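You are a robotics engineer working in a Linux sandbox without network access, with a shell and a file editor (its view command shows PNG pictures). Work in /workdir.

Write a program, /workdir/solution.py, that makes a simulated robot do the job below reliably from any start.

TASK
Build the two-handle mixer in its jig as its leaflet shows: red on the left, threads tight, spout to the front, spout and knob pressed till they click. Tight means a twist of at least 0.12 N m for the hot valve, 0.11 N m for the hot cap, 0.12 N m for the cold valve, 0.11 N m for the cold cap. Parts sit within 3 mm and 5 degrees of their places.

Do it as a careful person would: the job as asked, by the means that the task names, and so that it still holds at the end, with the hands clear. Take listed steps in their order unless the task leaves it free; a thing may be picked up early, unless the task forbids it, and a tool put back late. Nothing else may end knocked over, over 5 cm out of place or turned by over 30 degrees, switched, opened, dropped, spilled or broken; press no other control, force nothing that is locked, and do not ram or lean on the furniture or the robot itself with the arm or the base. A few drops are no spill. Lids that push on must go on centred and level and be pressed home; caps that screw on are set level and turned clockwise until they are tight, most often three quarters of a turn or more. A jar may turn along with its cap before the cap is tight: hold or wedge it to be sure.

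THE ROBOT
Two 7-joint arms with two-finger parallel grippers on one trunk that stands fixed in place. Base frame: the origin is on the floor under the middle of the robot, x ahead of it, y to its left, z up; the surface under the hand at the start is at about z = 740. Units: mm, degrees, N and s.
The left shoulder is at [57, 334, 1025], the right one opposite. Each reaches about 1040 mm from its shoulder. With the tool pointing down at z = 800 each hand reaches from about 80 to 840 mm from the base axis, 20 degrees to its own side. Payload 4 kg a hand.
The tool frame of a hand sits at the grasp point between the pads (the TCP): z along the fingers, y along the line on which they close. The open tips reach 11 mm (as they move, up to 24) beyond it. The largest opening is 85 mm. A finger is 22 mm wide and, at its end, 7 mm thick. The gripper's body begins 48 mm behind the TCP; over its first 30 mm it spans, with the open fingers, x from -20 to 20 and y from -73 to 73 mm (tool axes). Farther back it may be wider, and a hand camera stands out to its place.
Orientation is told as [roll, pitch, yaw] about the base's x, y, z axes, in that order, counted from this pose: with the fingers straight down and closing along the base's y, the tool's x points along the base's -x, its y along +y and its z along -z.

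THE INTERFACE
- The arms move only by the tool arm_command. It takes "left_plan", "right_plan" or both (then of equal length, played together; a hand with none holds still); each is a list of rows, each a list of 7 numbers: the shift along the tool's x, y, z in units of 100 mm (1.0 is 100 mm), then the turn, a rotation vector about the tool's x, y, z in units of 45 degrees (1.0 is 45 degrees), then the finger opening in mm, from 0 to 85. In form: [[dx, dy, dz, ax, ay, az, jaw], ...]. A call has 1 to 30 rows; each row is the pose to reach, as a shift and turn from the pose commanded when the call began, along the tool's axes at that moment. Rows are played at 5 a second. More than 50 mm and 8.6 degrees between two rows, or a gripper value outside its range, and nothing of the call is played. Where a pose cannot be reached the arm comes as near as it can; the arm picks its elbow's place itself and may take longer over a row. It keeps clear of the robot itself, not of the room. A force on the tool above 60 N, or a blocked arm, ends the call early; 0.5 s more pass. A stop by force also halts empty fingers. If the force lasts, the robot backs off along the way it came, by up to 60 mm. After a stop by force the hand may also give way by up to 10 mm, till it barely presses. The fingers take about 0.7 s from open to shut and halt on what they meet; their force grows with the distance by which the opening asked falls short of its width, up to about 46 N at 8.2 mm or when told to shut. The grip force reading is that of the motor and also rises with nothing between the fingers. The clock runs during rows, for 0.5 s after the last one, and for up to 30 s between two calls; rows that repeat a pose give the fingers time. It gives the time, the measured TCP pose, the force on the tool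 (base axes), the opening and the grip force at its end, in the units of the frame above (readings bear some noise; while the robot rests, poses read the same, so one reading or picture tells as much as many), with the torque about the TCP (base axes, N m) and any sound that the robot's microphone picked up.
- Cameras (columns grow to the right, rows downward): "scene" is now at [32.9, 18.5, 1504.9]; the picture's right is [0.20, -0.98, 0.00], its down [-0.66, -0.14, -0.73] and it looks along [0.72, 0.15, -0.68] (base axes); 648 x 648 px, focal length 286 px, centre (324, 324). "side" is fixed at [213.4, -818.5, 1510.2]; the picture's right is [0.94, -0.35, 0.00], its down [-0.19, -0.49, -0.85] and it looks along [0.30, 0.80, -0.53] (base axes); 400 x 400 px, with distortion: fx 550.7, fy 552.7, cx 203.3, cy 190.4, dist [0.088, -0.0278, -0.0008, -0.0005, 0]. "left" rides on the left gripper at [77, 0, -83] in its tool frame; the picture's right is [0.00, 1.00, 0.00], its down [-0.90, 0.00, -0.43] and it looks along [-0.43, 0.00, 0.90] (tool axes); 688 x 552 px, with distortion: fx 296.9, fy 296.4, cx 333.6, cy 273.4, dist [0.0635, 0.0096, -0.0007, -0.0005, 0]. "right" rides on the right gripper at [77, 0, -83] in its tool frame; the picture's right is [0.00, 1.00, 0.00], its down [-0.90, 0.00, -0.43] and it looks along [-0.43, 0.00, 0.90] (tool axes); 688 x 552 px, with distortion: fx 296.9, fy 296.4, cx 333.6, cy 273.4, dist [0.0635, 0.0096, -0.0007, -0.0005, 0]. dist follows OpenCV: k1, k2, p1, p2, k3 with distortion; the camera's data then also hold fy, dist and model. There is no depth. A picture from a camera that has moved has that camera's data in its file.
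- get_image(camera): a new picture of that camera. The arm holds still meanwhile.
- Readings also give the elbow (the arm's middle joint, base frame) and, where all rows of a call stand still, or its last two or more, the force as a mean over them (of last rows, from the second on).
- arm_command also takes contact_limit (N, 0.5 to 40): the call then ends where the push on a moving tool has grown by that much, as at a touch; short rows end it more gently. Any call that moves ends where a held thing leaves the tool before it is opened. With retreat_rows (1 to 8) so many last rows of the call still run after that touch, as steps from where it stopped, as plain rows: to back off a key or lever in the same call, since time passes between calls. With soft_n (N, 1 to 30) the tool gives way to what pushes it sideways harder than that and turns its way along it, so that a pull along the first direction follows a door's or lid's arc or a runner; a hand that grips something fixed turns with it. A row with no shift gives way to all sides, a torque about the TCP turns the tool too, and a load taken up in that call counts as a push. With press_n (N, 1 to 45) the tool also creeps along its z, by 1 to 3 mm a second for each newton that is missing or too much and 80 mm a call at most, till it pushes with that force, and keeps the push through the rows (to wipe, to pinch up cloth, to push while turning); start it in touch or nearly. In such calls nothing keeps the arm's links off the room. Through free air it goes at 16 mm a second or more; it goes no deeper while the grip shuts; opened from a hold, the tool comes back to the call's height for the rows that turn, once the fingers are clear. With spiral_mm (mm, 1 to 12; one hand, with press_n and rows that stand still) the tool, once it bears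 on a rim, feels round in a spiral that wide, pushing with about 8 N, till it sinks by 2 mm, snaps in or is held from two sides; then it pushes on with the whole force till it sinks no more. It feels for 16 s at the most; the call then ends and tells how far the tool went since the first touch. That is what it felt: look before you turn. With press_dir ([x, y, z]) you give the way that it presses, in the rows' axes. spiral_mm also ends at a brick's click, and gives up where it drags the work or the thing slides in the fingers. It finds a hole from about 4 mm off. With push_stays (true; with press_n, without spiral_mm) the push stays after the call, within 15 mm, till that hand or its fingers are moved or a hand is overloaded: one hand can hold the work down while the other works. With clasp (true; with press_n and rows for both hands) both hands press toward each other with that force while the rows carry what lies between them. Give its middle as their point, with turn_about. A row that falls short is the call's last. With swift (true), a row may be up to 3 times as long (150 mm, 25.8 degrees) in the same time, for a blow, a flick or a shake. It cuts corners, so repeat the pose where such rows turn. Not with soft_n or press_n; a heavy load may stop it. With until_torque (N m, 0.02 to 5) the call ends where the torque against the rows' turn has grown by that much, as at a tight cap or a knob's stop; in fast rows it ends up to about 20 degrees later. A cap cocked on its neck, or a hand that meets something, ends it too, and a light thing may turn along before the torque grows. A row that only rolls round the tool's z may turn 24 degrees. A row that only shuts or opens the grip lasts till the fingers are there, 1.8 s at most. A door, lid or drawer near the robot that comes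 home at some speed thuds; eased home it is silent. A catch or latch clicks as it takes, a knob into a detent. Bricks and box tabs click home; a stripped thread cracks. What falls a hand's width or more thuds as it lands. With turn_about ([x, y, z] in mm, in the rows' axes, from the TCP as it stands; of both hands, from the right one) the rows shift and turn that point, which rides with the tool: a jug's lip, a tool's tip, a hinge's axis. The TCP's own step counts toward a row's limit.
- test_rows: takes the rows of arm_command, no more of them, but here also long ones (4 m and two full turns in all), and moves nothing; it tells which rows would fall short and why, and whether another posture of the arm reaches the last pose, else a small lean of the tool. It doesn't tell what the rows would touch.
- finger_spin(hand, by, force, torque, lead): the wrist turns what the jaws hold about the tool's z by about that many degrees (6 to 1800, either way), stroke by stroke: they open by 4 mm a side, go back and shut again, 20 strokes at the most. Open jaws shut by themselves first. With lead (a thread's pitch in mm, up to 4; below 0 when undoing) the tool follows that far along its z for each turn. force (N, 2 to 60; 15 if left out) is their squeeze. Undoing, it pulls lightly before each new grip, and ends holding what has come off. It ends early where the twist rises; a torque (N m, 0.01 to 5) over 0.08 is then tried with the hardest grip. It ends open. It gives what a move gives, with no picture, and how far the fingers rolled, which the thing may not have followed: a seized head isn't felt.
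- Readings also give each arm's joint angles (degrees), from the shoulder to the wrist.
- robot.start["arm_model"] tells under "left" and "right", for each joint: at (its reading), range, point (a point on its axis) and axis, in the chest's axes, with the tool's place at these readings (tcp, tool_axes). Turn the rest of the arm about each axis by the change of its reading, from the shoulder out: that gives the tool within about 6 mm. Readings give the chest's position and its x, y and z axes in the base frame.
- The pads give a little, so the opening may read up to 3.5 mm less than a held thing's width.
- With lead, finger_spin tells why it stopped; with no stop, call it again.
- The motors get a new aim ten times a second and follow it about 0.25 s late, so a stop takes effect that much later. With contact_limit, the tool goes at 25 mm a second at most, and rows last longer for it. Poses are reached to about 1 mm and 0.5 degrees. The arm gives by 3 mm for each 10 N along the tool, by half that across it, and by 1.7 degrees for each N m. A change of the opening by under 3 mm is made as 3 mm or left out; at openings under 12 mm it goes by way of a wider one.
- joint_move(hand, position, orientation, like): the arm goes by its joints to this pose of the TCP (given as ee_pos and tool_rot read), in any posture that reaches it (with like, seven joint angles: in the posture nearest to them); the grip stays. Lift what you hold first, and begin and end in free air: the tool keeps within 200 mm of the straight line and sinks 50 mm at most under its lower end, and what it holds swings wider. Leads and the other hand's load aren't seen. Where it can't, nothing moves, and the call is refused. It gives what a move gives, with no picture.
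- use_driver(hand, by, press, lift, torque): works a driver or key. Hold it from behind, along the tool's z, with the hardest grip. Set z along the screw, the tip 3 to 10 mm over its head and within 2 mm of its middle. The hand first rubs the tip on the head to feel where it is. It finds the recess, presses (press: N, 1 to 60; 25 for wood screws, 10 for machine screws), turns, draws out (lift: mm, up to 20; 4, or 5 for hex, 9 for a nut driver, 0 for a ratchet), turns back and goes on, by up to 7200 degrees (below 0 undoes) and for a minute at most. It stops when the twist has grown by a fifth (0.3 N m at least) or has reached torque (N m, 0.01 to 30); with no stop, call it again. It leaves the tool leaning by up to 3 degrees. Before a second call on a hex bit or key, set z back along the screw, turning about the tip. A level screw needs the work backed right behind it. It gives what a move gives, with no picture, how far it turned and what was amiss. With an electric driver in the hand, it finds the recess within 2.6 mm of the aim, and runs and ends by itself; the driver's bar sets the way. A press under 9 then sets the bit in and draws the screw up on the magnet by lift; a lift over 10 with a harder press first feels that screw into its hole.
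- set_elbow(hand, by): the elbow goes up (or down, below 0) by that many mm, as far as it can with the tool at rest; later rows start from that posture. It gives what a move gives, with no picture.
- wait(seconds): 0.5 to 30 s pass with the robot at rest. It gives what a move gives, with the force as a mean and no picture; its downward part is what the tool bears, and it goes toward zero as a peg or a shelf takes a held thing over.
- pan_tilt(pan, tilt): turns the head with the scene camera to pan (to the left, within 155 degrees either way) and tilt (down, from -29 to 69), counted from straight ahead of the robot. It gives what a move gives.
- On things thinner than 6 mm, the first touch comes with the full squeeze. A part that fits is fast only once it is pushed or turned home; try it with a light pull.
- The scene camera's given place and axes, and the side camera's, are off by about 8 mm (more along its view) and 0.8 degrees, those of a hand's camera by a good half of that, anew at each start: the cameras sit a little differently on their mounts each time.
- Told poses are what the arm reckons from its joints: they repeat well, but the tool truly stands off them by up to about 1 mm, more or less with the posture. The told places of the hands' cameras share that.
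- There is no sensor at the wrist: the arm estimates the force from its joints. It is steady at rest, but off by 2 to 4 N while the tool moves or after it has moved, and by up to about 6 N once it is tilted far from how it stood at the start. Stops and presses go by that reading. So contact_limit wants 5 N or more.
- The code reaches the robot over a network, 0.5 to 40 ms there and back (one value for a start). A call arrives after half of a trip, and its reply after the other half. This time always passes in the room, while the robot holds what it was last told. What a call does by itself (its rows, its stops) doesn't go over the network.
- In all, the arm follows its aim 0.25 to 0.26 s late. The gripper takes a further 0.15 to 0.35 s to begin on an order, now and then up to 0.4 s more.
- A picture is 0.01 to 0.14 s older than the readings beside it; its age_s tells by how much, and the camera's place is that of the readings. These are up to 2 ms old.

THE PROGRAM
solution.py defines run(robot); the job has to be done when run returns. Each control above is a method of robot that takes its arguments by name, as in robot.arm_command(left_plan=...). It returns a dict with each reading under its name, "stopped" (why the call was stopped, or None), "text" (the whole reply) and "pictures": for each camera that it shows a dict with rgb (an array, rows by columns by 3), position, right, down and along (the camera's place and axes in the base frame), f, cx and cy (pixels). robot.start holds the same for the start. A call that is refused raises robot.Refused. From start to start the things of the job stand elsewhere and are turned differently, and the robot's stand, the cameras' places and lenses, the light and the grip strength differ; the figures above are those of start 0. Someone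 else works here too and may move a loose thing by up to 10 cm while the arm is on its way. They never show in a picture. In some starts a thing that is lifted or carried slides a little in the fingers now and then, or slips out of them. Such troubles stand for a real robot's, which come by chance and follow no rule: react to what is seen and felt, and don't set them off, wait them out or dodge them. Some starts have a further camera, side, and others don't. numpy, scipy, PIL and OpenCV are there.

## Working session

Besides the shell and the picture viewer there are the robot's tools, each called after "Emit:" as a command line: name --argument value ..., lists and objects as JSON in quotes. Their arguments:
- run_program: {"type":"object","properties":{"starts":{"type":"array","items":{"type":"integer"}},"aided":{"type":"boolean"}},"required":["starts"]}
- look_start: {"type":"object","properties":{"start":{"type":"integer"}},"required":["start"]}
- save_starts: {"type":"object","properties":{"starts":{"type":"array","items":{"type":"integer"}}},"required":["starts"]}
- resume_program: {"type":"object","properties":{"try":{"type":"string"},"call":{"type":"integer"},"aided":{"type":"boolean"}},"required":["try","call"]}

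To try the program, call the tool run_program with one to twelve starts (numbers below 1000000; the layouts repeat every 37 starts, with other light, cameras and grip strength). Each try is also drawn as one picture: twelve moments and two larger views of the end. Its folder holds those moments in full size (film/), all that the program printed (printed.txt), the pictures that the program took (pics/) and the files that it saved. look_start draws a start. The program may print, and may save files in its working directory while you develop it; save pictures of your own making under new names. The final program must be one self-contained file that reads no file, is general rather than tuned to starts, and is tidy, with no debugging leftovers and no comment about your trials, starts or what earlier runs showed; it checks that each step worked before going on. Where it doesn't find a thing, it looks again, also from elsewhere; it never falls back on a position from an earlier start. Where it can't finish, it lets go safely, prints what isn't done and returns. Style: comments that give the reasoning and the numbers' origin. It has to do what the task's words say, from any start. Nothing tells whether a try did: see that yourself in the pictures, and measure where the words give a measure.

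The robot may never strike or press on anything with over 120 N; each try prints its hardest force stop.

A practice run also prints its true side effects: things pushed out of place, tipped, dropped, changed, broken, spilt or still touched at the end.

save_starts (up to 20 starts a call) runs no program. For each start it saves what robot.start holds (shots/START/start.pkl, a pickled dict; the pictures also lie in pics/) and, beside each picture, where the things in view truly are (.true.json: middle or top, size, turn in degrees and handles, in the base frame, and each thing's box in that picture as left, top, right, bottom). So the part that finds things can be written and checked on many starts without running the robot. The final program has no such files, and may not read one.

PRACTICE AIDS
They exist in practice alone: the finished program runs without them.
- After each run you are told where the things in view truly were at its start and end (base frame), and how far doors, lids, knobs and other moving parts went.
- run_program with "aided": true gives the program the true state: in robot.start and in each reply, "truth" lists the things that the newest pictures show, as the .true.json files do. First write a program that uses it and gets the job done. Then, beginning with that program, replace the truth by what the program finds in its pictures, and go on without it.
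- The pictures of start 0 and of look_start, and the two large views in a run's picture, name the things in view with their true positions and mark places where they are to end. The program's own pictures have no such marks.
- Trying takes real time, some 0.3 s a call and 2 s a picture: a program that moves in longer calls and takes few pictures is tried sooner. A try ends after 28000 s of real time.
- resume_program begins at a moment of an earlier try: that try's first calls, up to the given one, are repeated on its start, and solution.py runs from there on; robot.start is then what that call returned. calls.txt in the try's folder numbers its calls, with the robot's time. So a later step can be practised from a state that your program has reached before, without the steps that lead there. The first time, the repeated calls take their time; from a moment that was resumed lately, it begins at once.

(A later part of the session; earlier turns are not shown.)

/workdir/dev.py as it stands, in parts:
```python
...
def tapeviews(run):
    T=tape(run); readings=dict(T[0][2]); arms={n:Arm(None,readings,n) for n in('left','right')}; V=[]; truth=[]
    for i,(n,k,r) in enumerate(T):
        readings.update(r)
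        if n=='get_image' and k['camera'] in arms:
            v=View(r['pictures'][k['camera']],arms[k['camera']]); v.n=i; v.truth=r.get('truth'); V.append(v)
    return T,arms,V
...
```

Emit:
run_program --starts '[0,1,3,5,6,7,11,13,20,25,26,32]'

```text
start 0: the program ran to its end; ended at 1162 s after 453 calls; force stops 0; side effects: none; picture: runs/020_start0/film.png
truly, at the start (base frame, mm): bell shroud middle [541.0, 354.0, 769.0], turned 29.0 degrees; cross handle middle [662.0, 324.0, 760.0], turned -21.0 degrees; bell shroud middle [585.0, -65.0, 769.0], turned -90.0 degrees; cross handle middle [675.0, -10.0, 760.0], turned -90.0 degrees; spout ring middle [737.0, 458.0, 758.0], turned 95.0 degrees; waste rod middle [780.0, 0.0, 797.0], turned -90.0 degrees; hot valve middle [538.0, 21.0, 761.0], turned -121.0 degrees; hot cap middle [628.0, 449.0, 757.0], turned -171.0 degrees; cold valve middle [585.0, 10.0, 784.0], turned -90.0 degrees; cold cap middle [585.0, -140.0, 757.0], turned -90.0 degrees; swan spout middle [789.0, 337.0, 834.0], turned -179.0 degrees; rod knob middle [680.0, -110.0, 760.0], turned -90.0 degrees; tap body middle [657.0, 150.0, 793.0], turned -90.0 degrees; tap board middle [690.0, 150.0, 763.0], turned -90.0 degrees
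truly, at the end (base frame, mm): bell shroud middle [651.0, 202.0, 825.0], turned -136.0 degrees; cross handle middle [651.0, 201.0, 856.0], turned -175.0 degrees; bell shroud middle [652.0, 99.0, 825.0], turned 158.0 degrees; cross handle middle [651.0, 99.0, 856.0], turned -85.0 degrees; spout ring middle [651.0, 150.0, 814.0], turned 59.0 degrees; waste rod middle [685.0, 150.0, 836.0], turned -141.0 degrees; hot valve middle [651.0, 201.0, 842.0], turned 116.0 degrees; hot cap middle [651.0, 201.0, 874.0], turned 38.0 degrees; cold valve middle [651.0, 99.0, 842.0], turned 104.0 degrees; cold cap middle [651.0, 99.0, 874.0], turned -153.0 degrees; swan spout middle [608.0, 150.0, 893.0], turned -90.0 degrees; rod knob middle [685.0, 150.0, 886.0], turned -76.0 degrees
The mixer is built. | cpu 155s

start 1: the program ran to its end; ended at 1304 s after 499 calls; force stops 0; side effects: tap spout is still touched; picture: runs/020_start1/film.png
truly, at the start (base frame, mm): bell shroud middle [554.0, 229.0, 769.0], turned 16.0 degrees; cross handle middle [675.0, 160.0, 760.0], turned -90.0 degrees; bell shroud middle [585.0, -215.0, 769.0], turned -90.0 degrees; cross handle middle [675.0, -160.0, 760.0], turned -90.0 degrees; spout ring middle [714.0, 344.0, 757.0], turned 137.0 degrees; waste rod middle [780.0, -150.0, 797.0], turned -90.0 degrees; hot valve middle [539.0, -130.0, 761.0], turned -122.0 degrees; hot cap middle [611.0, 386.0, 747.0], turned -16.0 degrees; cold valve middle [585.0, -140.0, 784.0], turned -90.0 degrees; cold cap middle [585.0, -290.0, 757.0], turned -90.0 degrees; swan spout middle [790.0, 187.0, 834.0], turned -179.0 degrees; rod knob middle [680.0, -260.0, 760.0], turned -90.0 degrees; tap body middle [657.0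, 0.0, 793.0], turned -90.0 degrees; tap board middle [690.0, 0.0, 763.0], turned -90.0 degrees
truly, at the end (base frame, mm): bell shroud middle [650.0, 51.0, 825.0], turned -118.0 degrees; cross handle middle [650.0, 51.0, 856.0], turned -88.0 degrees; bell shroud middle [651.0, -51.0, 825.0], turned -98.0 degrees; cross handle middle [651.0, -51.0, 856.0], turned -177.0 degrees; spout ring middle [650.0, 1.0, 814.0], turned 98.0 degrees; waste rod middle [685.0, 2.0, 837.0], turned -55.0 degrees; hot valve middle [650.0, 51.0, 842.0], turned -66.0 degrees; hot cap middle [650.0, 51.0, 874.0], turned 137.0 degrees; cold valve middle [651.0, -51.0, 842.0], turned 92.0 degrees; cold cap middle [651.0, -51.0, 874.0], turned 108.0 degrees; swan spout middle [608.0, 0.0, 893.0], turned -89.0 degrees; rod knob middle [685.0, 4.0, 886.0], turned -159.0 degrees; tap body middle [657.0, 0.0, 793.0], turned -90.0 degrees; tap board middle [690.0, 0.0, 763.0], turned -90.0 degrees; mixer leaflet middle [960.0, 0.0, 873.0], turned -90.0 degrees
 = self.look_at(apply(self.scene.work, 110 * Z), 130, 4)
  File "solution.py", line 1540, in look_at
    views.append(arm.look())
                 ~~~~~~~~^^
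  File "solution.py", line 719, in look
    return View(self.call("get_image", camera=self.name)["pictures"][self.name], self)
                ~~~~~~~~~^^^^^^^^^^^^^^^^^^^^^^^^^^^^^^^
  File "solution.py", line 698, in call
    reply = getattr(self.robot, control)(**arguments)
  File "solution.py", line 1974, in call
    if s.now>_BUDGET: raise RuntimeError('budget')
                      ^^^^^^^^^^^^^^^^^^^^^^^^^^^^
RuntimeError: budget
 | cpu 198s

start 3: the simulator could not run this start; take another

start 5: the simulator could not run this start; take another

start 6: the simulator could not run this start; take another

start 7: the program ran to its end; ended at 1054 s after 431 calls; force stops 0; side effects: none; picture: runs/020_start7/film.png
truly, at the start (base frame, mm): bell shroud middle [622.0, 383.0, 769.0], turned -84.0 degrees; cross handle middle [710.0, 281.0, 760.0], turned 17.0 degrees; bell shroud middle [635.0, -65.0, 769.0], turned -90.0 degrees; cross handle middle [740.0, -53.0, 760.0], turned -74.0 degrees; spout ring middle [706.0, 435.0, 758.0], turned -90.0 degrees; waste rod middle [830.0, 0.0, 797.0], turned -90.0 degrees; hot valve middle [635.0, 290.0, 784.0], turned -90.0 degrees; hot cap middle [564.0, 379.0, 747.0], turned 123.0 degrees; cold valve middle [635.0, 10.0, 784.0], turned -90.0 degrees; cold cap middle [635.0, -140.0, 757.0], turned -90.0 degrees; swan spout middle [840.0, 336.0, 834.0], turned -180.0 degrees; rod knob middle [733.0, -123.0, 757.0], turned -75.0 degrees; tap body middle [707.0, 150.0, 793.0], turned -90.0 degrees
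truly, at the end (base frame, mm): bell shroud middle [700.0, 201.0, 825.0], turned 155.0 degrees; cross handle middle [700.0, 201.0, 856.0], turned -84.0 degrees; bell shroud middle [700.0, 99.0, 825.0], turned 177.0 degrees; cross handle middle [700.0, 99.0, 856.0], turned -83.0 degrees; spout ring middle [700.0, 150.0, 814.0], turned 115.0 degrees; waste rod middle [735.0, 149.0, 837.0], turned -149.0 degrees; hot valve middle [700.0, 201.0, 842.0], turned 116.0 degrees; hot cap middle [700.0, 201.0, 874.0], turned -174.0 degrees; cold valve middle [700.0, 99.0, 842.0], turned 167.0 degrees; cold cap middle [700.0, 99.0, 874.0], turned -146.0 degrees; swan spout middle [658.0, 150.0, 893.0], turned -90.0 degrees; rod knob middle [736.0, 147.0, 886.0], turned -138.0 degrees
The mixer is built. | cpu 131s

start 11: the simulator could not run this start; take another

start 13: the program ran to its end; ended at 1178 s after 484 calls; force stops 0; side effects: none; picture: runs/020_start13/film.png
truly, at the start (base frame, mm): bell shroud middle [568.0, 243.0, 766.0], turned -82.0 degrees; cross handle middle [709.0, 214.0, 760.0], turned 33.0 degrees; bell shroud middle [635.0, -165.0, 769.0], turned -90.0 degrees; cross handle middle [725.0, -110.0, 760.0], turned -90.0 degrees; spout ring middle [780.0, 367.0, 758.0], turned -101.0 degrees; waste rod middle [830.0, -100.0, 797.0], turned -90.0 degrees; hot valve middle [540.0, -32.0, 751.0], turned -52.0 degrees; hot cap middle [669.0, 398.0, 753.0], turned -68.0 degrees; cold valve middle [635.0, -90.0, 784.0], turned -90.0 degrees; cold cap middle [635.0, -240.0, 757.0], turned -90.0 degrees; swan spout middle [840.0, 236.0, 834.0], turned -180.0 degrees; rod knob middle [730.0, -210.0, 760.0], turned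 -90.0 degrees; tap body middle [707.0, 50.0, 793.0], turned -90.0 degrees
truly, at the end (base frame, mm): bell shroud middle [700.0, 100.0, 825.0], turned 169.0 degrees; cross handle middle [701.0, 101.0, 856.0], turned 6.0 degrees; bell shroud middle [701.0, -1.0, 825.0], turned -141.0 degrees; cross handle middle [701.0, -1.0, 856.0], turned -84.0 degrees; spout ring middle [701.0, 49.0, 814.0], turned 159.0 degrees; waste rod middle [735.0, 49.0, 836.0], turned -75.0 degrees; hot valve middle [701.0, 100.0, 842.0], turned -7.0 degrees; hot cap middle [701.0, 100.0, 874.0], turned 130.0 degrees; cold valve middle [701.0, -2.0, 842.0], turned -106.0 degrees; cold cap middle [701.0, -2.0, 874.0], turned 174.0 degrees; swan spout middle [659.0, 50.0, 893.0], turned -90.0 degrees; rod knob middle [735.0, 49.0, 886.0], turned -142.0 degrees
The mixer is built. | cpu 152s

start 20: the simulator could not run this start; take another

start 25: the program ran to its end; ended at 1301 s after 463 calls; force stops 0; side effects: tap handle cold on the floor; picture: runs/020_start25/film.png
truly, at the start (base frame, mm): bell shroud middle [565.0, 339.0, 765.0], turned 82.0 degrees; cross handle middle [755.0, 290.0, 760.0], turned 141.0 degrees; bell shroud middle [635.0, -115.0, 769.0], turned -90.0 degrees; cross handle middle [731.0, -92.0, 760.0], turned -127.0 degrees; spout ring middle [731.0, 450.0, 755.0], turned 91.0 degrees; waste rod middle [830.0, -50.0, 797.0], turned -90.0 degrees; hot valve middle [594.0, 222.0, 761.0], turned 99.0 degrees; hot cap middle [567.0, 461.0, 747.0], turned -2.0 degrees; cold valve middle [635.0, -40.0, 784.0], turned -90.0 degrees; cold cap middle [635.0, -190.0, 757.0], turned -90.0 degrees; swan spout middle [840.0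, 286.0, 834.0], turned -180.0 degrees; rod knob middle [745.0, -175.0, 757.0], turned 139.0 degrees; tap body middle [707.0, 100.0, 793.0], turned -90.0 degrees; tap board middle [740.0, 100.0, 763.0], turned -90.0 degrees
truly, at the end (base frame, mm): bell shroud middle [700.0, 151.0, 825.0], turned -68.0 degrees; cross handle middle [579.0, 153.0, 764.0], turned 10.0 degrees; bell shroud middle [700.0, 49.0, 825.0], turned -112.0 degrees; cross handle middle [-506.0, -178.0, 10.0], turned 61.0 degrees; spout ring middle [731.0, 450.0, 755.0], turned 92.0 degrees; waste rod middle [830.0, -50.0, 797.0], turned -90.0 degrees; hot valve middle [700.0, 151.0, 842.0], turned 120.0 degrees; hot cap middle [567.0, 461.0, 747.0], turned -2.0 degrees; cold valve middle [700.0, 49.0, 842.0], turned -139.0 degrees; cold cap middle [635.0, -190.0, 757.0], turned -90.0 degrees; swan spout middle [839.0, 286.0, 834.0], turned -179.0 degrees; rod knob middle [743.0, -175.0, 757.0], turned 152.0 degrees; tap body middle [707.0, 100.0, 793.0], turned -90.0 degrees; tap board middle [740.0, 100.0, 763.0], turned -90.0 degrees
190, count)
             ~~~~~~~~~~~~^^^^^^^^^^^^^^^^^^^
  File "solution.py", line 1540, in look_at
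    views.append(arm.look())
                 ~~~~~~~~^^
  File "solution.py", line 719, in look
    return View(self.call("get_image", camera=self.name)["pictures"][self.name], self)
                ~~~~~~~~~^^^^^^^^^^^^^^^^^^^^^^^^^^^^^^^
  File "solution.py", line 698, in call
    reply = getattr(self.robot, control)(**arguments)
  File "solution.py", line 1974, in call
    if s.now>_BUDGET: raise RuntimeError('budget')
                      ^^^^^^^^^^^^^^^^^^^^^^^^^^^^
RuntimeError: budget
 | cpu 232s

start 26: the program ran to its end; ended at 1085 s after 436 calls; force stops 0; side effects: none; picture: runs/020_start26/film.png
truly, at the start (base frame, mm): bell shroud middle [458.0, 318.0, 764.0], turned -107.0 degrees; cross handle middle [615.0, 204.0, 760.0], turned 39.0 degrees; bell shroud middle [535.0, -215.0, 769.0], turned -90.0 degrees; cross handle middle [650.0, -183.0, 760.0], turned -122.0 degrees; spout ring middle [698.0, 312.0, 758.0], turned 94.0 degrees; waste rod middle [730.0, -150.0, 797.0], turned -90.0 degrees; hot valve middle [472.0, 101.0, 753.0], turned 138.0 degrees; hot cap middle [467.0, 236.0, 747.0], turned 23.0 degrees; cold valve middle [535.0, -140.0, 784.0], turned -90.0 degrees; cold cap middle [535.0, -290.0, 757.0], turned -90.0 degrees; swan spout middle [740.0, 187.0, 834.0], turned -179.0 degrees; rod knob middle [630.0, -260.0, 760.0], turned -90.0 degrees; tap body middle [607.0, 0.0, 793.0], turned -90.0 degrees; tap board middle [640.0, 0.0, 763.0], turned -90.0 degrees
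truly, at the end (base frame, mm): bell shroud middle [600.0, 51.0, 825.0], turned -117.0 degrees; cross handle middle [600.0, 52.0, 856.0], turned -85.0 degrees; bell shroud middle [600.0, -50.0, 825.0], turned 113.0 degrees; cross handle middle [599.0, -50.0, 856.0], turned 94.0 degrees; spout ring middle [599.0, 1.0, 814.0], turned -113.0 degrees; waste rod middle [632.0, 0.0, 837.0], turned -66.0 degrees; hot valve middle [600.0, 52.0, 842.0], turned 85.0 degrees; hot cap middle [600.0, 52.0, 874.0], turned 52.0 degrees; cold valve middle [600.0, -50.0, 842.0], turned 93.0 degrees; cold cap middle [600.0, -50.0, 874.0], turned 84.0 degrees; swan spout middle [557.0, 0.0, 893.0], turned -90.0 degrees; rod knob middle [630.0, 0.0, 886.0], turned -160.0 degrees; tap body middle [607.0, 1.0, 793.0], turned -90.0 degrees; tap board middle [640.0, 0.0, 763.0], turned -90.0 degrees; mixer leaflet middle [910.0, 0.0, 873.0], turned -90.0 degrees; microfibre cloth middle [709.0, -482.0, 760.0], its own corners [[682.0, -383.0, 743.0], [689.0, -522.0, 742.0], [677.0, -576.0, 767.0], [800.0, -371.0, 742.0]], 31% lying open
Stopped: the knob isn't on its seat. Not done:  | cpu 154s

start 32: the simulator could not run this start; take another
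```

```bash
cd /workdir; ls runs | tail -14; for s in 0 1 7 13 25 26; do d=runs/020_start$s; echo $s $(stat -c %y $d/solution.py | cut -c9-19) $(stat -c %y $d/printed.txt | cut -c9-19) $(grep -v '^#' $d/log.txt | grep ' w[0-9]' | tail -1 | cut -c1-30); done; ls runs/020_start3 runs/020_start5; tail -3 runs/020_start3/log.txt
```

```text
018_start7
019_start0
020_start0
020_start1
020_start11
020_start13
020_start20
020_start25
020_start26
020_start3
020_start32
020_start5
020_start6
020_start7
0 01 00:46:31 01 01:40:30 453 t1161.6 w3235 L arm_c18 [
1 01 00:46:55 01 01:41:57 499 t1304.4 w3298 L arm_c16 [
7 01 00:46:55 01 01:34:12 431 t1053.6 w2833 L arm_c19 [
13 01 00:46:54 01 01:40:38 484 t1177.6 w3220 L arm_c17 [
25 01 00:46:30 01 01:34:46 463 t1300.8 w2890 R arm_c10 [
26 01 00:46:32 01 01:35:33 435 t1084.8 w2927 L arm_c16 [
runs/020_start3:
log.txt
pics
printed.txt
solution.py

runs/020_start5:
log.txt
pics
printed.txt
solution.py
46 t115.1 w126 R arm_c25  [674.3,-146.0,930.5] [16.7,-18.8,-81.5] F[-1.7,0.1,-0.9] T0.1 g85.2 q[12,47,-31,69,50,69,49] e[359,-271,1315] 
47 get_image 'taken'
# calibrated right 0.7 [649.5  50.6 750. ]
```

View /workdir/runs/020_start0/film.png

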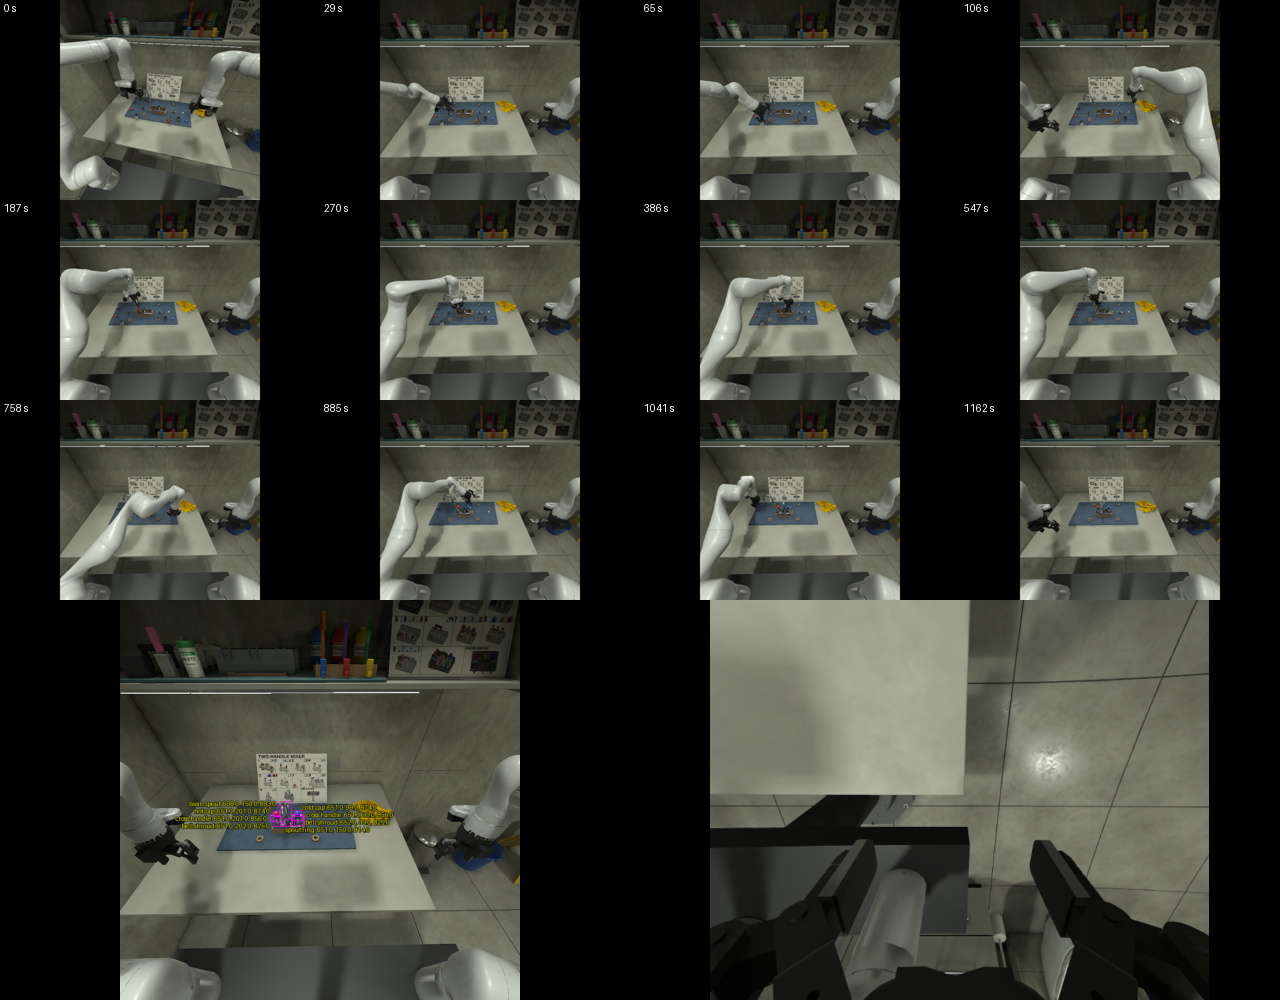

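```bash
cd /workdir; free -m; cat /sys/fs/cgroup/memory.max /sys/fs/cgroup/memory.peak /sys/fs/cgroup/memory.events 2>/dev/null; nproc; for s in 3 5 6 11 20 32; do d=runs/020_start$s; echo "== $s $(stat -c %y $d/log.txt | cut -c9-19) $(wc -c < $d/printed.txt)"; tail -c 300 $d/printed.txt; tail -2 $d/log.txt | cut -c1-140; done; df -h /workdir | tail -1
```

```text
               total        used        free      shared  buff/cache   available
Mem:            3984         311        3746          13         101        3673
Swap:              0           0           0
2
== 3 01 00:48:20 0
47 get_image 'taken'
# calibrated right 0.7 [649.5  50.6 750. ]
== 5 01 00:48:22 0
46 t113.0 w130 R arm_c25  [723.8,-146.2,931.5] [16.7,-18.9,-82.4] F[2.2,-2.6,0.3] T0.06 g85.3 q[19,51,-15,56,37,69,60] e[368,-228,1293] 
47 get_image 'taken'
== 6 01 00:48:22 0
46 t113.0 w130 R arm_c26  [633.3,-237.2,931.3] [16.6,-18.9,-89.4] F[-0.3,-1.2,-1.7] T0.03 g85.2 q[38,37,28,85,8,50,73] e[267,-178,1358] 
47 get_image 'taken'
== 11 01 00:48:25 0
41 get_image 'taken'
42 t103.6 w112 R arm_c26  [438.4,-154.7,930.7] [16.5,-18.9,-75.8] F[-0.6,-2.3,-2.0] T0.23 g85.2 q[23,21,-25,113,44,52,32] e[198,-279,1419] 
== 20 01 00:48:18 0
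47 get_image 'taken'
# calibrated right 0.7 [698.6   2.1 750. ]
== 32 01 00:48:25 0
32 get_image 'taken'
33 t81.7 w91 R arm_c16  [671.1,-15.8,946.6] [0.0,15.3,-152.3] F[-0.5,-1.2,0.3] T-0.02 g85.2 q[18,48,-22,58,19,62,-10] e[356,-243,1311] 
/dev/vda        252G  3.1G   79G   4% /
```

```bash
cd /workdir; grep '^#' runs/020_start0/log.txt | grep -v "scores\|before" | sed 's/stopped in row \([0-9]*\).*the torque.*am[a-z]*/STOP\1/' | cut -c3-150
```

```text
calibrated left 0.66 [649.9 150.2 750. ]
calibrated right 0.71 [649.7 150.5 750. ]
missing []
plan hot valve True left 6.2 [537.5  20.7 761.3] 90 lean 50 40
  in hand 0.41 [ 0.1 -0.1 -0.2] [ 0.  -0.2  0. ]
  insert hot valve -0.0 [650.4 150.8]
measure hot valve 4.6 0.49 tilt 0.1 yaw 49.4 [650.3 150.7]
screw hot valve left 300 0
  stroke 300  22.1 22.1
  stroke 600  22.1 22.1
  stroke 900  22.1 22.1
  stroke 1143 STOP3  22.1 22.7
  stroke 1200  22.1 22.1
  stroke 1203 STOP2  22.1 22.7
  stroke 1212 STOP3  22.1 24.0
measure hot valve 0.5 0.55 tilt 0.0 yaw 50.0 [650.1 150. ]
plan cold valve True left 2.8 [585.1  10.4 785.1] 0 lean 0 0
  in hand 0.62 [ 0.7 -0.2  0.1] [ 0.  -1.2  0. ]
  insert cold valve 1.5 [650.4 150.4]
measure cold valve 4.9 0.66 tilt 0.0 yaw 39.1 [650.9 150.8]
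screw cold valve left 300 0
  stroke 300  22.1 22.1
  stroke 600  22.1 22.1
  stroke 900  22.1 22.1
  stroke 1082 STOP24 22.1 22.4
  stroke 1200  22.1 22.1
  stroke 1204 STOP2  22.1 22.7
  stroke 1326 STOP17 22.1 23.2
measure cold valve 0.6 0.49 tilt 0.0 yaw 38.7 [650.5 150.5]
plan hot shroud True left 1.4 [541.7 354.2 769.8] 1 lean 1 0
  in hand 0.61 [-0.  -0.1 -2.5] [0. 0. 0.]
  insert hot shroud 1.7 [650. 151.]
measure hot shroud 0.3 0.55 tilt 0.1 yaw -0.6 [649.9 151.2]
plan cold shroud True left 1.8 [585.4 -64.7 769.8] 0 lean 0 0
  in hand 0.39 [ 0.  -0.1 -0.6] [0. 0. 0.]
  insert cold shroud 0.8 [650.4 150.7]
measure cold shroud 0.9 0.52 tilt 0.0 yaw 1.0 [650.6 150.8]
plan hot handle True left 2.5 [663.  324.3 760.5] 0 lean 0 0
  in hand 0.49 [-0.  -0.1 -1.1] [ 0.   0.1 -0. ]
  insert hot handle 0.5 [650.2 150.7]
measure hot handle -0.4 0.51 tilt 0.0 yaw -0.7 [650.1 151.1]
plan cold handle True left 3.2 [675.3  -9.3 760.3] 1 lean 5 5
  in hand 0.43 [-0.1 -0.  -0.5] [0.  0.5 0. ]
  insert cold handle 0.6 [650.7 150.7]
measure cold handle 0.5 0.48 tilt 0.0 yaw 2.1 [650.7 150.9]
plan hot cap True left 2.5 [628.6 449.  757.6] 1 lean 1 0
hot cap: the hot cap has been moved
plan hot cap True left 2.4 [562.3 456.8 758.2] 0 lean 0 0
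  in hand 0.65 [-0.1 -0.  -1.3] [ 0.   0.4 -0. ]
  insert hot cap 0.1 [650.  150.8]
measure hot cap 2.6 0.81 tilt 0.0 yaw -0.3 [650.3 151. ]
screw hot cap left 300 0
  stroke 300  23.7 23.7
  stroke 600  24.0 24.0
  stroke 900  23.7 23.7
  stroke 1106 STOP28 23.7 23.7
  stroke 1113 STOP3  23.7 23.7
  stroke 1119 STOP3  23.7 23.7
plan cold cap True left 3.3 [ 585.3 -139.6  758. ] 1 lean 6 5
  in hand 0.49 [-0.  -0.   0.1] [0.  0.1 0. ]
  insert cold cap 4.8 [650.8 150.8]
  spiral 0.6 [ 1.8 -1.7  0.6]
measure cold cap 2.6 0.68 tilt 0.0 yaw -0.4 [650.7 150.5]
screw cold cap left 290 0
  stroke 290  23.7 23.7
  stroke 581  23.7 23.7
  stroke 871  23.7 23.7
  stroke 1098 STOP30 23.7 23.7
  stroke 1103 STOP3  23.7 23.2
  stroke 1111 STOP3  23.7 23.2
plan rod True left 1.9 [780.2   0.1 799.3] 1 lean 20 20
  in hand 0.29 [ 4.9 -0.  -3. ] [ 0.  -2.4  0. ]
  insert rod 22.1 [651.  150.6]
  spiral -3.8 [-0.1  1.7 -3.8]
measure rod -0.2 0.42 tilt 0.3 yaw -0.2 [650.6 150.3]
plan knob True left 3.4 [ 680.4 -109.7  760.5] 0 lean 20 20
  in hand 0.54 [-0.1 -0.  -3. ] [0.  0.4 0. ]
  insert knob 3.3 [650.4 150.3]
  spiral -2.9 [ 0.2 -0.5 -2.9]
measure knob 0.8 0.63 tilt 0.2 yaw -0.1 [650.4 150.4]
  press 15 [-2.   1.7 13.9] [687.3 149.8 920.3] 
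  press 25 [-1.5  0.8 24.4] [688.6 149.  918.8] heard: snap
plan ring True left 5.6 [737.7 458.  757.5] 0 lean 5 5
  in hand 0.64 [ 0.   0.2 -0.9] [-0.  -0.4 -0. ]
  insert ring -3.5 [650.9 149.5]
measure ring 0.0 0.47 tilt 0.0 yaw -0.2 [650.5 149.7]
plan spout True left 3.4 [790.6 334.5 829.9] 3 lean 30 30
  in hand 0.57 [-0.7  0.1 -0.5] [0.  0.3 0.4]
  insert spout -2.4 [650.8 150.1]
spout: no clear way for the left hand
spout left 1.4 -36 0
  press 15 [-3.9  0.7 15.1] [651.3 149.6 936.4] 
  press 25 [-1.6 -0.3 25. ] [652.4 149.8 936.1] 
  press 33 [-1.7  0.  28.9] [653.8 149.7 932. ] heard: snap
measure hot shroud 1.2 0.53 tilt 0.0 yaw 0.6 [650.5 150.5]
measure cold shroud 0.4 0.43 tilt 0.0 yaw 0.3 [650.5 150.5]
measure hot handle 0.1 0.36 tilt 0.0 yaw 3.7 [650.5 150.5]
measure cold handle 0.2 0.4 tilt 0.0 yaw 7.6 [650.5 150.5]
measure hot cap 0.8 0.65 tilt 0.1 yaw -0.7 [650.5 150.5]
measure cold cap 0.4 0.67 tilt 0.1 yaw -0.3 [650.5 150.5]
measure rod 0.1 0.51 tilt 0.8 yaw -0.0 [650.5 150.5]
measure knob 0.3 0.7 tilt 0.2 yaw -0.6 [650.5 150.5]
measure ring 0.1 0.49 tilt 0.0 yaw -0.4 [650.5 150.5]
measure spout -1.6 0.52 tilt 0.2 yaw 179.5 [650.5 150.5]
The mixer is built.
```

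```bash
cd /workdir; cat > sh.sh <<'E'
#!/bin/bash
# compact view of the prints of a try
grep '^#' runs/$1/log.txt | grep -v "scores\|before\|stroke [0-9]*  " | sed 's/stopped in row \([0-9]*\).*the torque.*am[a-z]*/STOP\1/; s/ \[[0-9. -]*\]$//; s/  */ /g' | cut -c3-130
E
chmod +x sh.sh; dmesg 2>/dev/null | tail -3; ./sh.sh 020_start25 | sed -n '4,70p'
```

```text
plan hot valve True left 4.7 [593.2 222.8 761.5] 90 lean 20 70
in hand 0.24 [ 0.1 0. -1. ]
insert hot valve -1.4
measure hot valve 4.2 0.57 tilt 0.1 yaw 0.4
screw hot valve left 240 0
stroke 1082 STOP17 22.1 22.4
stroke 1086 STOP2 22.1 23.2
plan cold valve True left 3.4 [634.3 -39.7 784.6] 0 lean 5 5
in hand 0.45 [-0.3 0.1 -1.6]
insert cold valve -1.4
measure cold valve 3.0 0.5 tilt 0.0 yaw 40.9
screw cold valve left 120 5
stroke 1082 STOP2 22.1 22.4
stroke 1085 STOP2 22.1 22.7
stroke 1089 STOP2 22.1 23.5
plan hot shroud True left 1.6 [564.4 337.9 765.8] 19 lean 20 5
in hand 0.4 [ 0.1 0.1 -2.4]
insert hot shroud -1.1
measure hot shroud -0.5 0.59 tilt 0.1 yaw 1.1
plan cold shroud True left 2.2 [ 634. -115.2 769.7] 0 lean 10 10
in hand 0.29 [ 0.2 0.1 -2.1]
insert cold shroud -0.9
measure cold shroud -1.5 0.4 tilt 0.1 yaw -0.0
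plan hot handle True left 3.5 [753.7 289.7 760.4] 0 lean 15 15
in hand 0.31 [-0.1 0. 0.5]
insert hot handle 9.3
spiral 3.1
in hand 0.33 [-0.1 0. 0.3]
insert hot handle 7.8
spiral 3.1
hot handle: the hot handle won't go in
plan hot handle True left 3.6 [569.1 11. 757. ] 27 lean 27 0
in hand 0.54 [ 0. 0. -1.3]
insert hot handle 0.3
measure hot handle 1.4 0.14 tilt 0.0 yaw 0.6
hot handle: the hot handle isn't on its seat
plan hot handle False right 2.6 [729.6 -93.3 761.8] 2 lean 2 0
hot handle: the hot handle isn't where it was
plan hot handle True left 4.3 [ 696.1 -121.9 759.9] 0 lean 15 15
in hand 0.41 [-0.2 0. 0.2]
insert hot handle 5.1
spiral 3.0
in hand 0.34 [-0. 0. 1.]
insert hot handle 4.0
spiral 3.5
hot handle: the hot handle won't go in
Traceback (most recent call last):
```

```bash
cd /workdir; for s in 1 7 13 26; do echo "== $s"; ./sh.sh 020_start$s | grep -v "^measure.*\(valve\|shroud\|cap\)\|^calib\|in hand\|stroke\|^ insert.* -\?[0-2]\.[0-9]$" | awk '{printf "%s | ", $0}' | sed 's/ True//g; s/measure /m /g'; echo; done
```

```text
== 1
missing | plan hot valve left 6.8 [ 538.6 -128.7 760.8] 90 lean 50 40 | hot valve: the part slipped out of the fingers | plan hot valve left 5.3 [523.6 -86.2 760.9] 90 lean 22 70 | insert hot valve -0.6 | screw hot valve left 240 0 | plan cold valve right 2.9 [ 584.2 -140.3 784.2] 0 lean 0 0 | insert cold valve -0.2 | screw cold valve right 300 0 | plan hot shroud left 1.6 [553.8 230.1 769.6] 0 lean 0 0 | insert hot shroud 2.0 | plan cold shroud right 1.6 [ 584. -214.8 769.5] 0 lean 5 5 | insert cold shroud -0.1 | plan hot handle left 2.5 [674.9 161. 760.5] 1 lean 1 0 | insert hot handle 0.9 | m hot handle 0.5 0.48 tilt 0.0 yaw -1.1 | plan cold handle right 2.7 [ 673.9 -160.1 760. ] 1 lean 1 0 | insert cold handle 17.5 | spiral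 0.7 | m cold handle -0.4 0.5 tilt 0.0 yaw 1.9 | plan hot cap left 2.6 [610.6 386.7 747.6] 0 lean 0 0 | insert hot cap 2.3 | screw hot cap left 300 0 | plan cold cap right 2.6 [ 584. -289.8 758.1] 0 lean 0 0 | insert cold cap 0.3 | screw cold cap right 300 0 | plan rod right 1.4 [ 779. -149.8 797.6] 0 lean 15 15 | insert rod 20.2 | spiral 17.4 | insert rod 11.4 | spiral -9.8 | m rod 1.3 0.57 tilt 1.0 yaw 0.4 | plan knob right 2.8 [ 679. -259.8 760.8] 1 lean 10 10 | insert knob 0.4 | m knob 2.4 0.78 tilt 0.2 yaw 0.1 | press 15 [-1.5 0.1 14.6] [682.3 0.7 919.9]  | press 25 [-2. 0. 23.8] [683.4 0.5 918.8]  | press 33 [-3.3 1.3 33. ] [684.6 0. 918.5]  | press 40 [-4.7 1.2 4.9] [685.8 -0.8 920.9]  | press 45 [-9.1 4.6 38.8] [689.5 -2.5 918.4] heard: snap | plan ring left 5.2 [713.7 346.6 756.2] 26 lean 16 10 | insert ring -3.1 | m ring -1.4 0.48 tilt 0.0 yaw 0.0 | plan spout left 3.6 [789.3 187.5 831.7] 3 lean 31 30 | spout: the spout has been moved | plan spout left 3.7 [783.5 186.9 832.4] 6 lean 28 30 | spout: the spout has been moved | plan spout left 3.6 [799.5 186.8 830.5] 3 lean 31 30 | spout: the spout has been moved | plan spout left 3.7 [800.5 185.5 831.2] 5 lean 38 40 | insert spout -3.9 | spout: no clear way for the left hand | spout left 2.9 -36 5 | press 15 [-3.7 1.7 15.8] [649.4 0.6 938.9]  | press 25 [-3.5 1.3 25.1] [650.5 0.3 937.9] heard: snap | Traceback (most recent call last): | 
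== 7
missing | plan hot valve left 2.6 [635.2 289.9 784.3] 0 lean 0 0 | insert hot valve -0.5 | screw hot valve left 300 0 | plan cold valve left 3.0 [635.5 10.2 785. ] 0 lean 5 5 | insert cold valve -0.0 | screw cold valve left 180 0 | plan hot shroud left 1.4 [622.3 383.1 769.9] 0 lean 5 5 | hot shroud: the shroud isn't between the fingers | plan hot shroud left 1.6 [646.8 427.5 769.4] 0 lean 5 5 | insert hot shroud 0.0 | plan cold shroud left 2.0 [635.3 -65.1 769.9] 0 lean 10 10 | insert cold shroud 0.1 | plan hot handle left 2.3 [710.1 281.1 760.3] 2 lean 2 0 | insert hot handle 0.4 | m hot handle -0.3 0.51 tilt 0.0 yaw 1.7 | plan cold handle left 4.2 [740.4 -53.2 759.8] 0 lean 15 15 | insert cold handle 0.8 | m cold handle -0.0 0.48 tilt 0.0 yaw 0.1 | plan hot cap left 3.8 [564.2 379. 747.6] 0 lean 20 20 | insert hot cap 1.2 | screw hot cap left 300 0 | plan cold cap left 3.8 [ 635.4 -139.9 757.9] 1 lean 10 10 | insert cold cap 1.3 | screw cold cap left 210 0 | plan rod left 1.8 [831.3 0. 798.2] 2 lean 32 30 | insert rod -0.6 | m rod -0.2 0.45 tilt 1.4 yaw -0.1 | plan knob right 7.2 [ 733.2 -124.7 757.4] 89 lean 19 70 | insert knob 1.0 | m knob 0.2 0.77 tilt 0.0 yaw -0.1 | press 15 [ 0.1 -1.3 13.8] [736. 150.1 920.9]  | press 25 [ 0.8 -1.7 25. ] [737.7 149.9 919.6] heard: snap | plan ring left 5.7 [706. 434.9 757.9] 1 lean 10 10 | insert ring -0.5 | m ring -0.6 0.52 tilt 0.0 yaw 0.4 | plan spout left 3.1 [839.3 336.4 831.4] 3 lean 40 40 | insert spout -1.8 | spout: no clear way for the left hand | spout left 2.4 -25 5 | press 15 [-1.5 0.1 15. ] [699.7 149.6 939.5]  | press 25 [-2.1 1.2 24.6] [702.3 150.3 937.8] heard: snap | m hot handle 0.4 0.38 tilt 0.0 yaw 6.6 | m cold handle 0.3 0.42 tilt 0.0 yaw 8.5 | m rod 0.5 0.43 tilt 0.9 yaw -0.3 | m knob 1.0 0.7 tilt 1.0 yaw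 0.0 | m ring 0.3 0.42 tilt 0.0 yaw 0.3 | m spout -1.1 0.56 tilt 0.2 yaw 179.7 | The mixer is built. | 
== 13
missing | plan hot valve right 5.2 [540.7 -31.5 750.4] 90 lean 20 70 | insert hot valve -0.7 | screw hot valve left 240 0 | plan cold valve right 3.4 [635.5 -90.1 784. ] 0 lean 10 10 | insert cold valve 0.4 | screw cold valve left 120 15 | plan hot shroud left 1.8 [567.4 242.3 766.8] 22 lean 24 5 | insert hot shroud 0.9 | plan cold shroud right 1.9 [ 635.8 -165.4 769.4] 0 lean 15 15 | insert cold shroud -1.2 | plan hot handle left 2.8 [709.2 213.2 761. ] 1 lean 6 5 | insert hot handle 0.7 | m hot handle -0.2 0.42 tilt 0.0 yaw 4.0 | plan cold handle right 3.7 [ 726.2 -110.5 759.1] 1 lean 11 10 | insert cold handle 4.5 | spiral 1.1 | m cold handle 0.1 0.42 tilt 0.0 yaw 1.8 | plan hot cap left 2.8 [668.7 397.8 753.6] 37 lean 27 10 | insert hot cap -1.0 | screw hot cap left 250 0 | plan cold cap right 3.2 [ 635.6 -240.3 757.8] 1 lean 10 10 | insert cold cap 3.8 | spiral -0.4 | screw cold cap left 130 20 | plan rod right 2.1 [ 830.8 -100.8 799.4] 0 lean 30 30 | insert rod 1.2 | m rod 0.2 0.45 tilt 0.3 yaw 0.3 | plan knob right 3.5 [ 730.8 -210.7 759.8] 1 lean 19 20 | insert knob 0.2 | m knob 3.2 0.6 tilt 0.2 yaw -0.0 | press 15 [-1.6 1.9 13.7] [732. 51.1 918.8]  | press 25 [-1. 2.3 24.1] [734.3 50.4 918.1]  | press 33 [-0.7 2.3 32.8] [736.1 49.6 917. ] heard: snap | plan ring left 5.8 [779.7 365.5 758.1] 1 lean 9 10 | insert ring -0.4 | m ring -0.5 0.48 tilt 0.0 yaw 0.0 | plan spout left 3.7 [838.8 235.1 831.5] 3 lean 41 40 | insert spout -3.2 | spout: no clear way for the left hand | spout left 3.6 -37 10 | press 15 [-1.9 2. 14.4] [697.4 49. 943.7]  | press 25 [-0.8 2. 24.7] [699.7 49.2 942.6] heard: snap | m hot handle -0.2 0.39 tilt 0.0 yaw 4.3 | m cold handle -0.2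 0.4 tilt 0.0 yaw 8.9 | m rod -0.8 0.43 tilt 0.9 yaw 0.0 | m knob 0.2 0.76 tilt 0.3 yaw 0.3 | m ring -0.2 0.48 tilt 0.0 yaw -0.4 | m spout -1.3 0.56 tilt 0.3 yaw 179.6 | The mixer is built. | 
== 26
missing | plan hot valve left 6.1 [471.6 101.8 753.1] 85 lean 11 90 | insert hot valve 0.4 | screw hot valve left 240 0 | plan cold valve right 2.9 [ 535. -139.1 783.6] 0 lean 0 0 | insert cold valve -0.4 | screw cold valve right 300 0 | plan hot shroud left 1.6 [457.3 319.1 764.7] 14 lean 13 5 | insert hot shroud 1.4 | plan cold shroud right 1.6 [ 535.1 -214. 768.4] 0 lean 0 0 | insert cold shroud -0.9 | plan hot handle left 2.4 [614.8 205.2 760.6] 1 lean 1 0 | insert hot handle 1.5 | m hot handle -0.4 0.42 tilt 0.0 yaw 4.5 | plan cold handle right 3.1 [ 650.2 -182.3 759.1] 1 lean 1 0 | insert cold handle -0.7 | m cold handle 0.0 0.45 tilt 0.0 yaw 1.2 | plan hot cap right 5.1 [466.6 237.1 747.1] 1 lean 21 20 | insert hot cap 0.4 | screw hot cap left 300 0 | plan cold cap right 2.7 [ 535.2 -288.8 756.6] 0 lean 0 0 | insert cold cap 3.9 | spiral -1.0 | screw cold cap right 300 0 | plan rod right 1.3 [ 730.2 -148. 798.7] 1 lean 11 10 | insert rod -2.8 | m rod 1.4 0.42 tilt 0.7 yaw -0.0 | plan knob right 2.8 [ 630.1 -258.9 759.3] 0 lean 5 5 | insert knob -2.1 | m knob 2.1 0.79 tilt 0.1 yaw 0.2 | press 15 [ 0.5 -0.3 13.5] [635.8 1.1 918.6] heard: snap | plan ring left 5.8 [697.6 313.2 758.1] 1 lean 11 10 | insert ring -0.8 | m ring 0.3 0.45 tilt 0.0 yaw 0.0 | plan spout left 3.7 [738.4 187.5 831.6] 3 lean 30 30 | spout: no clear way for the left hand | plan spout left 3.8 [738.5 187.5 831.2] 3 lean 30 30 | insert spout -2.1 | spout: no clear way for the left hand | spout left 1.7 -38 0 | press 15 [-3.2 0.8 14.8] [600.4 1.1 935.9]  | press 25 [-0.9 1.4 25.5] [603.1 1.2 935.1] heard: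 snap | m hot handle -0.1 0.42 tilt 0.0 yaw 7.0 | m cold handle -0.5 0.35 tilt 0.0 yaw 7.2 | m rod -1.3 0.28 tilt 0.7 yaw 0.0 | m knob -0.2 0.18 tilt 0.1 yaw 0.1 | Stopped: the knob isn't on its seat. Not done:  | 
```

```bash
cd /workdir; ls v | head -80; ls pics | head; cat > tp.py <<'E'
from dev import *
import re
def replay(run, upto=None):
    """Run the job on the tape up to a call; returns the job (needs the same code as the run)."""
    ns={}; src=open(f'/workdir/runs/{run}/solution.py').read()
    return src
def views(run):
    T,arms,V=tapeviews(run); return T,arms,{v.n:v for v in V}
E
grep -n "get_image\|^#" runs/020_start25/log.txt | grep -v "stroke\|scores" | cut -d: -f2- | sed -n '75,135p' | cut -c1-110
```

```text
a.png
b.png
loose11.pkl
loose5.pkl
mounts.pkl
o1.txt
p0.png
p1.png
p10.png
p11.png
p12.png
p13.png
p2.png
p3.png
p4.png
p5.png
p6.png
p7.png
p8.png
p9.png
src_019
t019.pkl
#   in hand 0.31 [-0.1  0.   0.5] [-0.   0.5  0. ]
#   insert hot handle 9.3 [698.7  99.7]
#   spiral 3.1 [ 2.4 -0.8  3.1]
217 get_image 'taken'
#   in hand 0.33 [-0.1  0.   0.3] [0.  0.5 0. ]
#   insert hot handle 7.8 [698.7  99.9]
#   spiral 3.1 [1.6 0.2 3.1]
# hot handle: the hot handle won't go in
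232 get_image 'taken'
234 get_image 'taken'
236 get_image 'taken'
238 get_image 'taken'
240 get_image 'taken'
# plan hot handle True left 3.6 [569.1  11.  757. ] 27 lean 27 0
242 get_image 'taken'
#   before 0.54 [ 0.  -0.1 -0.2]
248 get_image 'taken'
#   in hand 0.54 [ 0.   0.  -1.3] [-0.  -0.1  0. ]
#   insert hot handle 0.3 [699.2 100.8]
254 get_image 'taken'
# measure hot handle 1.4 0.14 tilt 0.0 yaw 0.6 [698.9 100.5]
# hot handle: the hot handle isn't on its seat
258 get_image 'taken'
260 get_image 'taken'
262 get_image 'taken'
264 get_image 'taken'
266 get_image 'taken'
268 get_image 'taken'
270 get_image 'taken'
272 get_image 'taken'
274 get_image 'taken'
276 get_image 'taken'
278 get_image 'taken'
280 get_image 'taken'
282 get_image 'taken'
285 get_image 'taken'
287 get_image 'taken'
289 get_image 'taken'
291 get_image 'taken'
293 get_image 'taken'
295 get_image 'taken'
298 get_image 'taken'
300 get_image 'taken'
302 get_image 'taken'
304 get_image 'taken'
307 get_image 'taken'
309 get_image 'taken'
311 get_image 'taken'
313 get_image 'taken'
315 get_image 'taken'
317 get_image 'taken'
# plan hot handle False right 2.6 [729.6 -93.3 761.8] 2 lean 2 0
319 get_image 'taken'
#   before 0.45 [ 0.2  0.3 -0.2]
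331 get_image 'taken'
333 get_image 'taken'
335 get_image 'taken'
337 get_image 'taken'
339 get_image 'taken'
342 get_image 'taken'
344 get_image 'taken'
```

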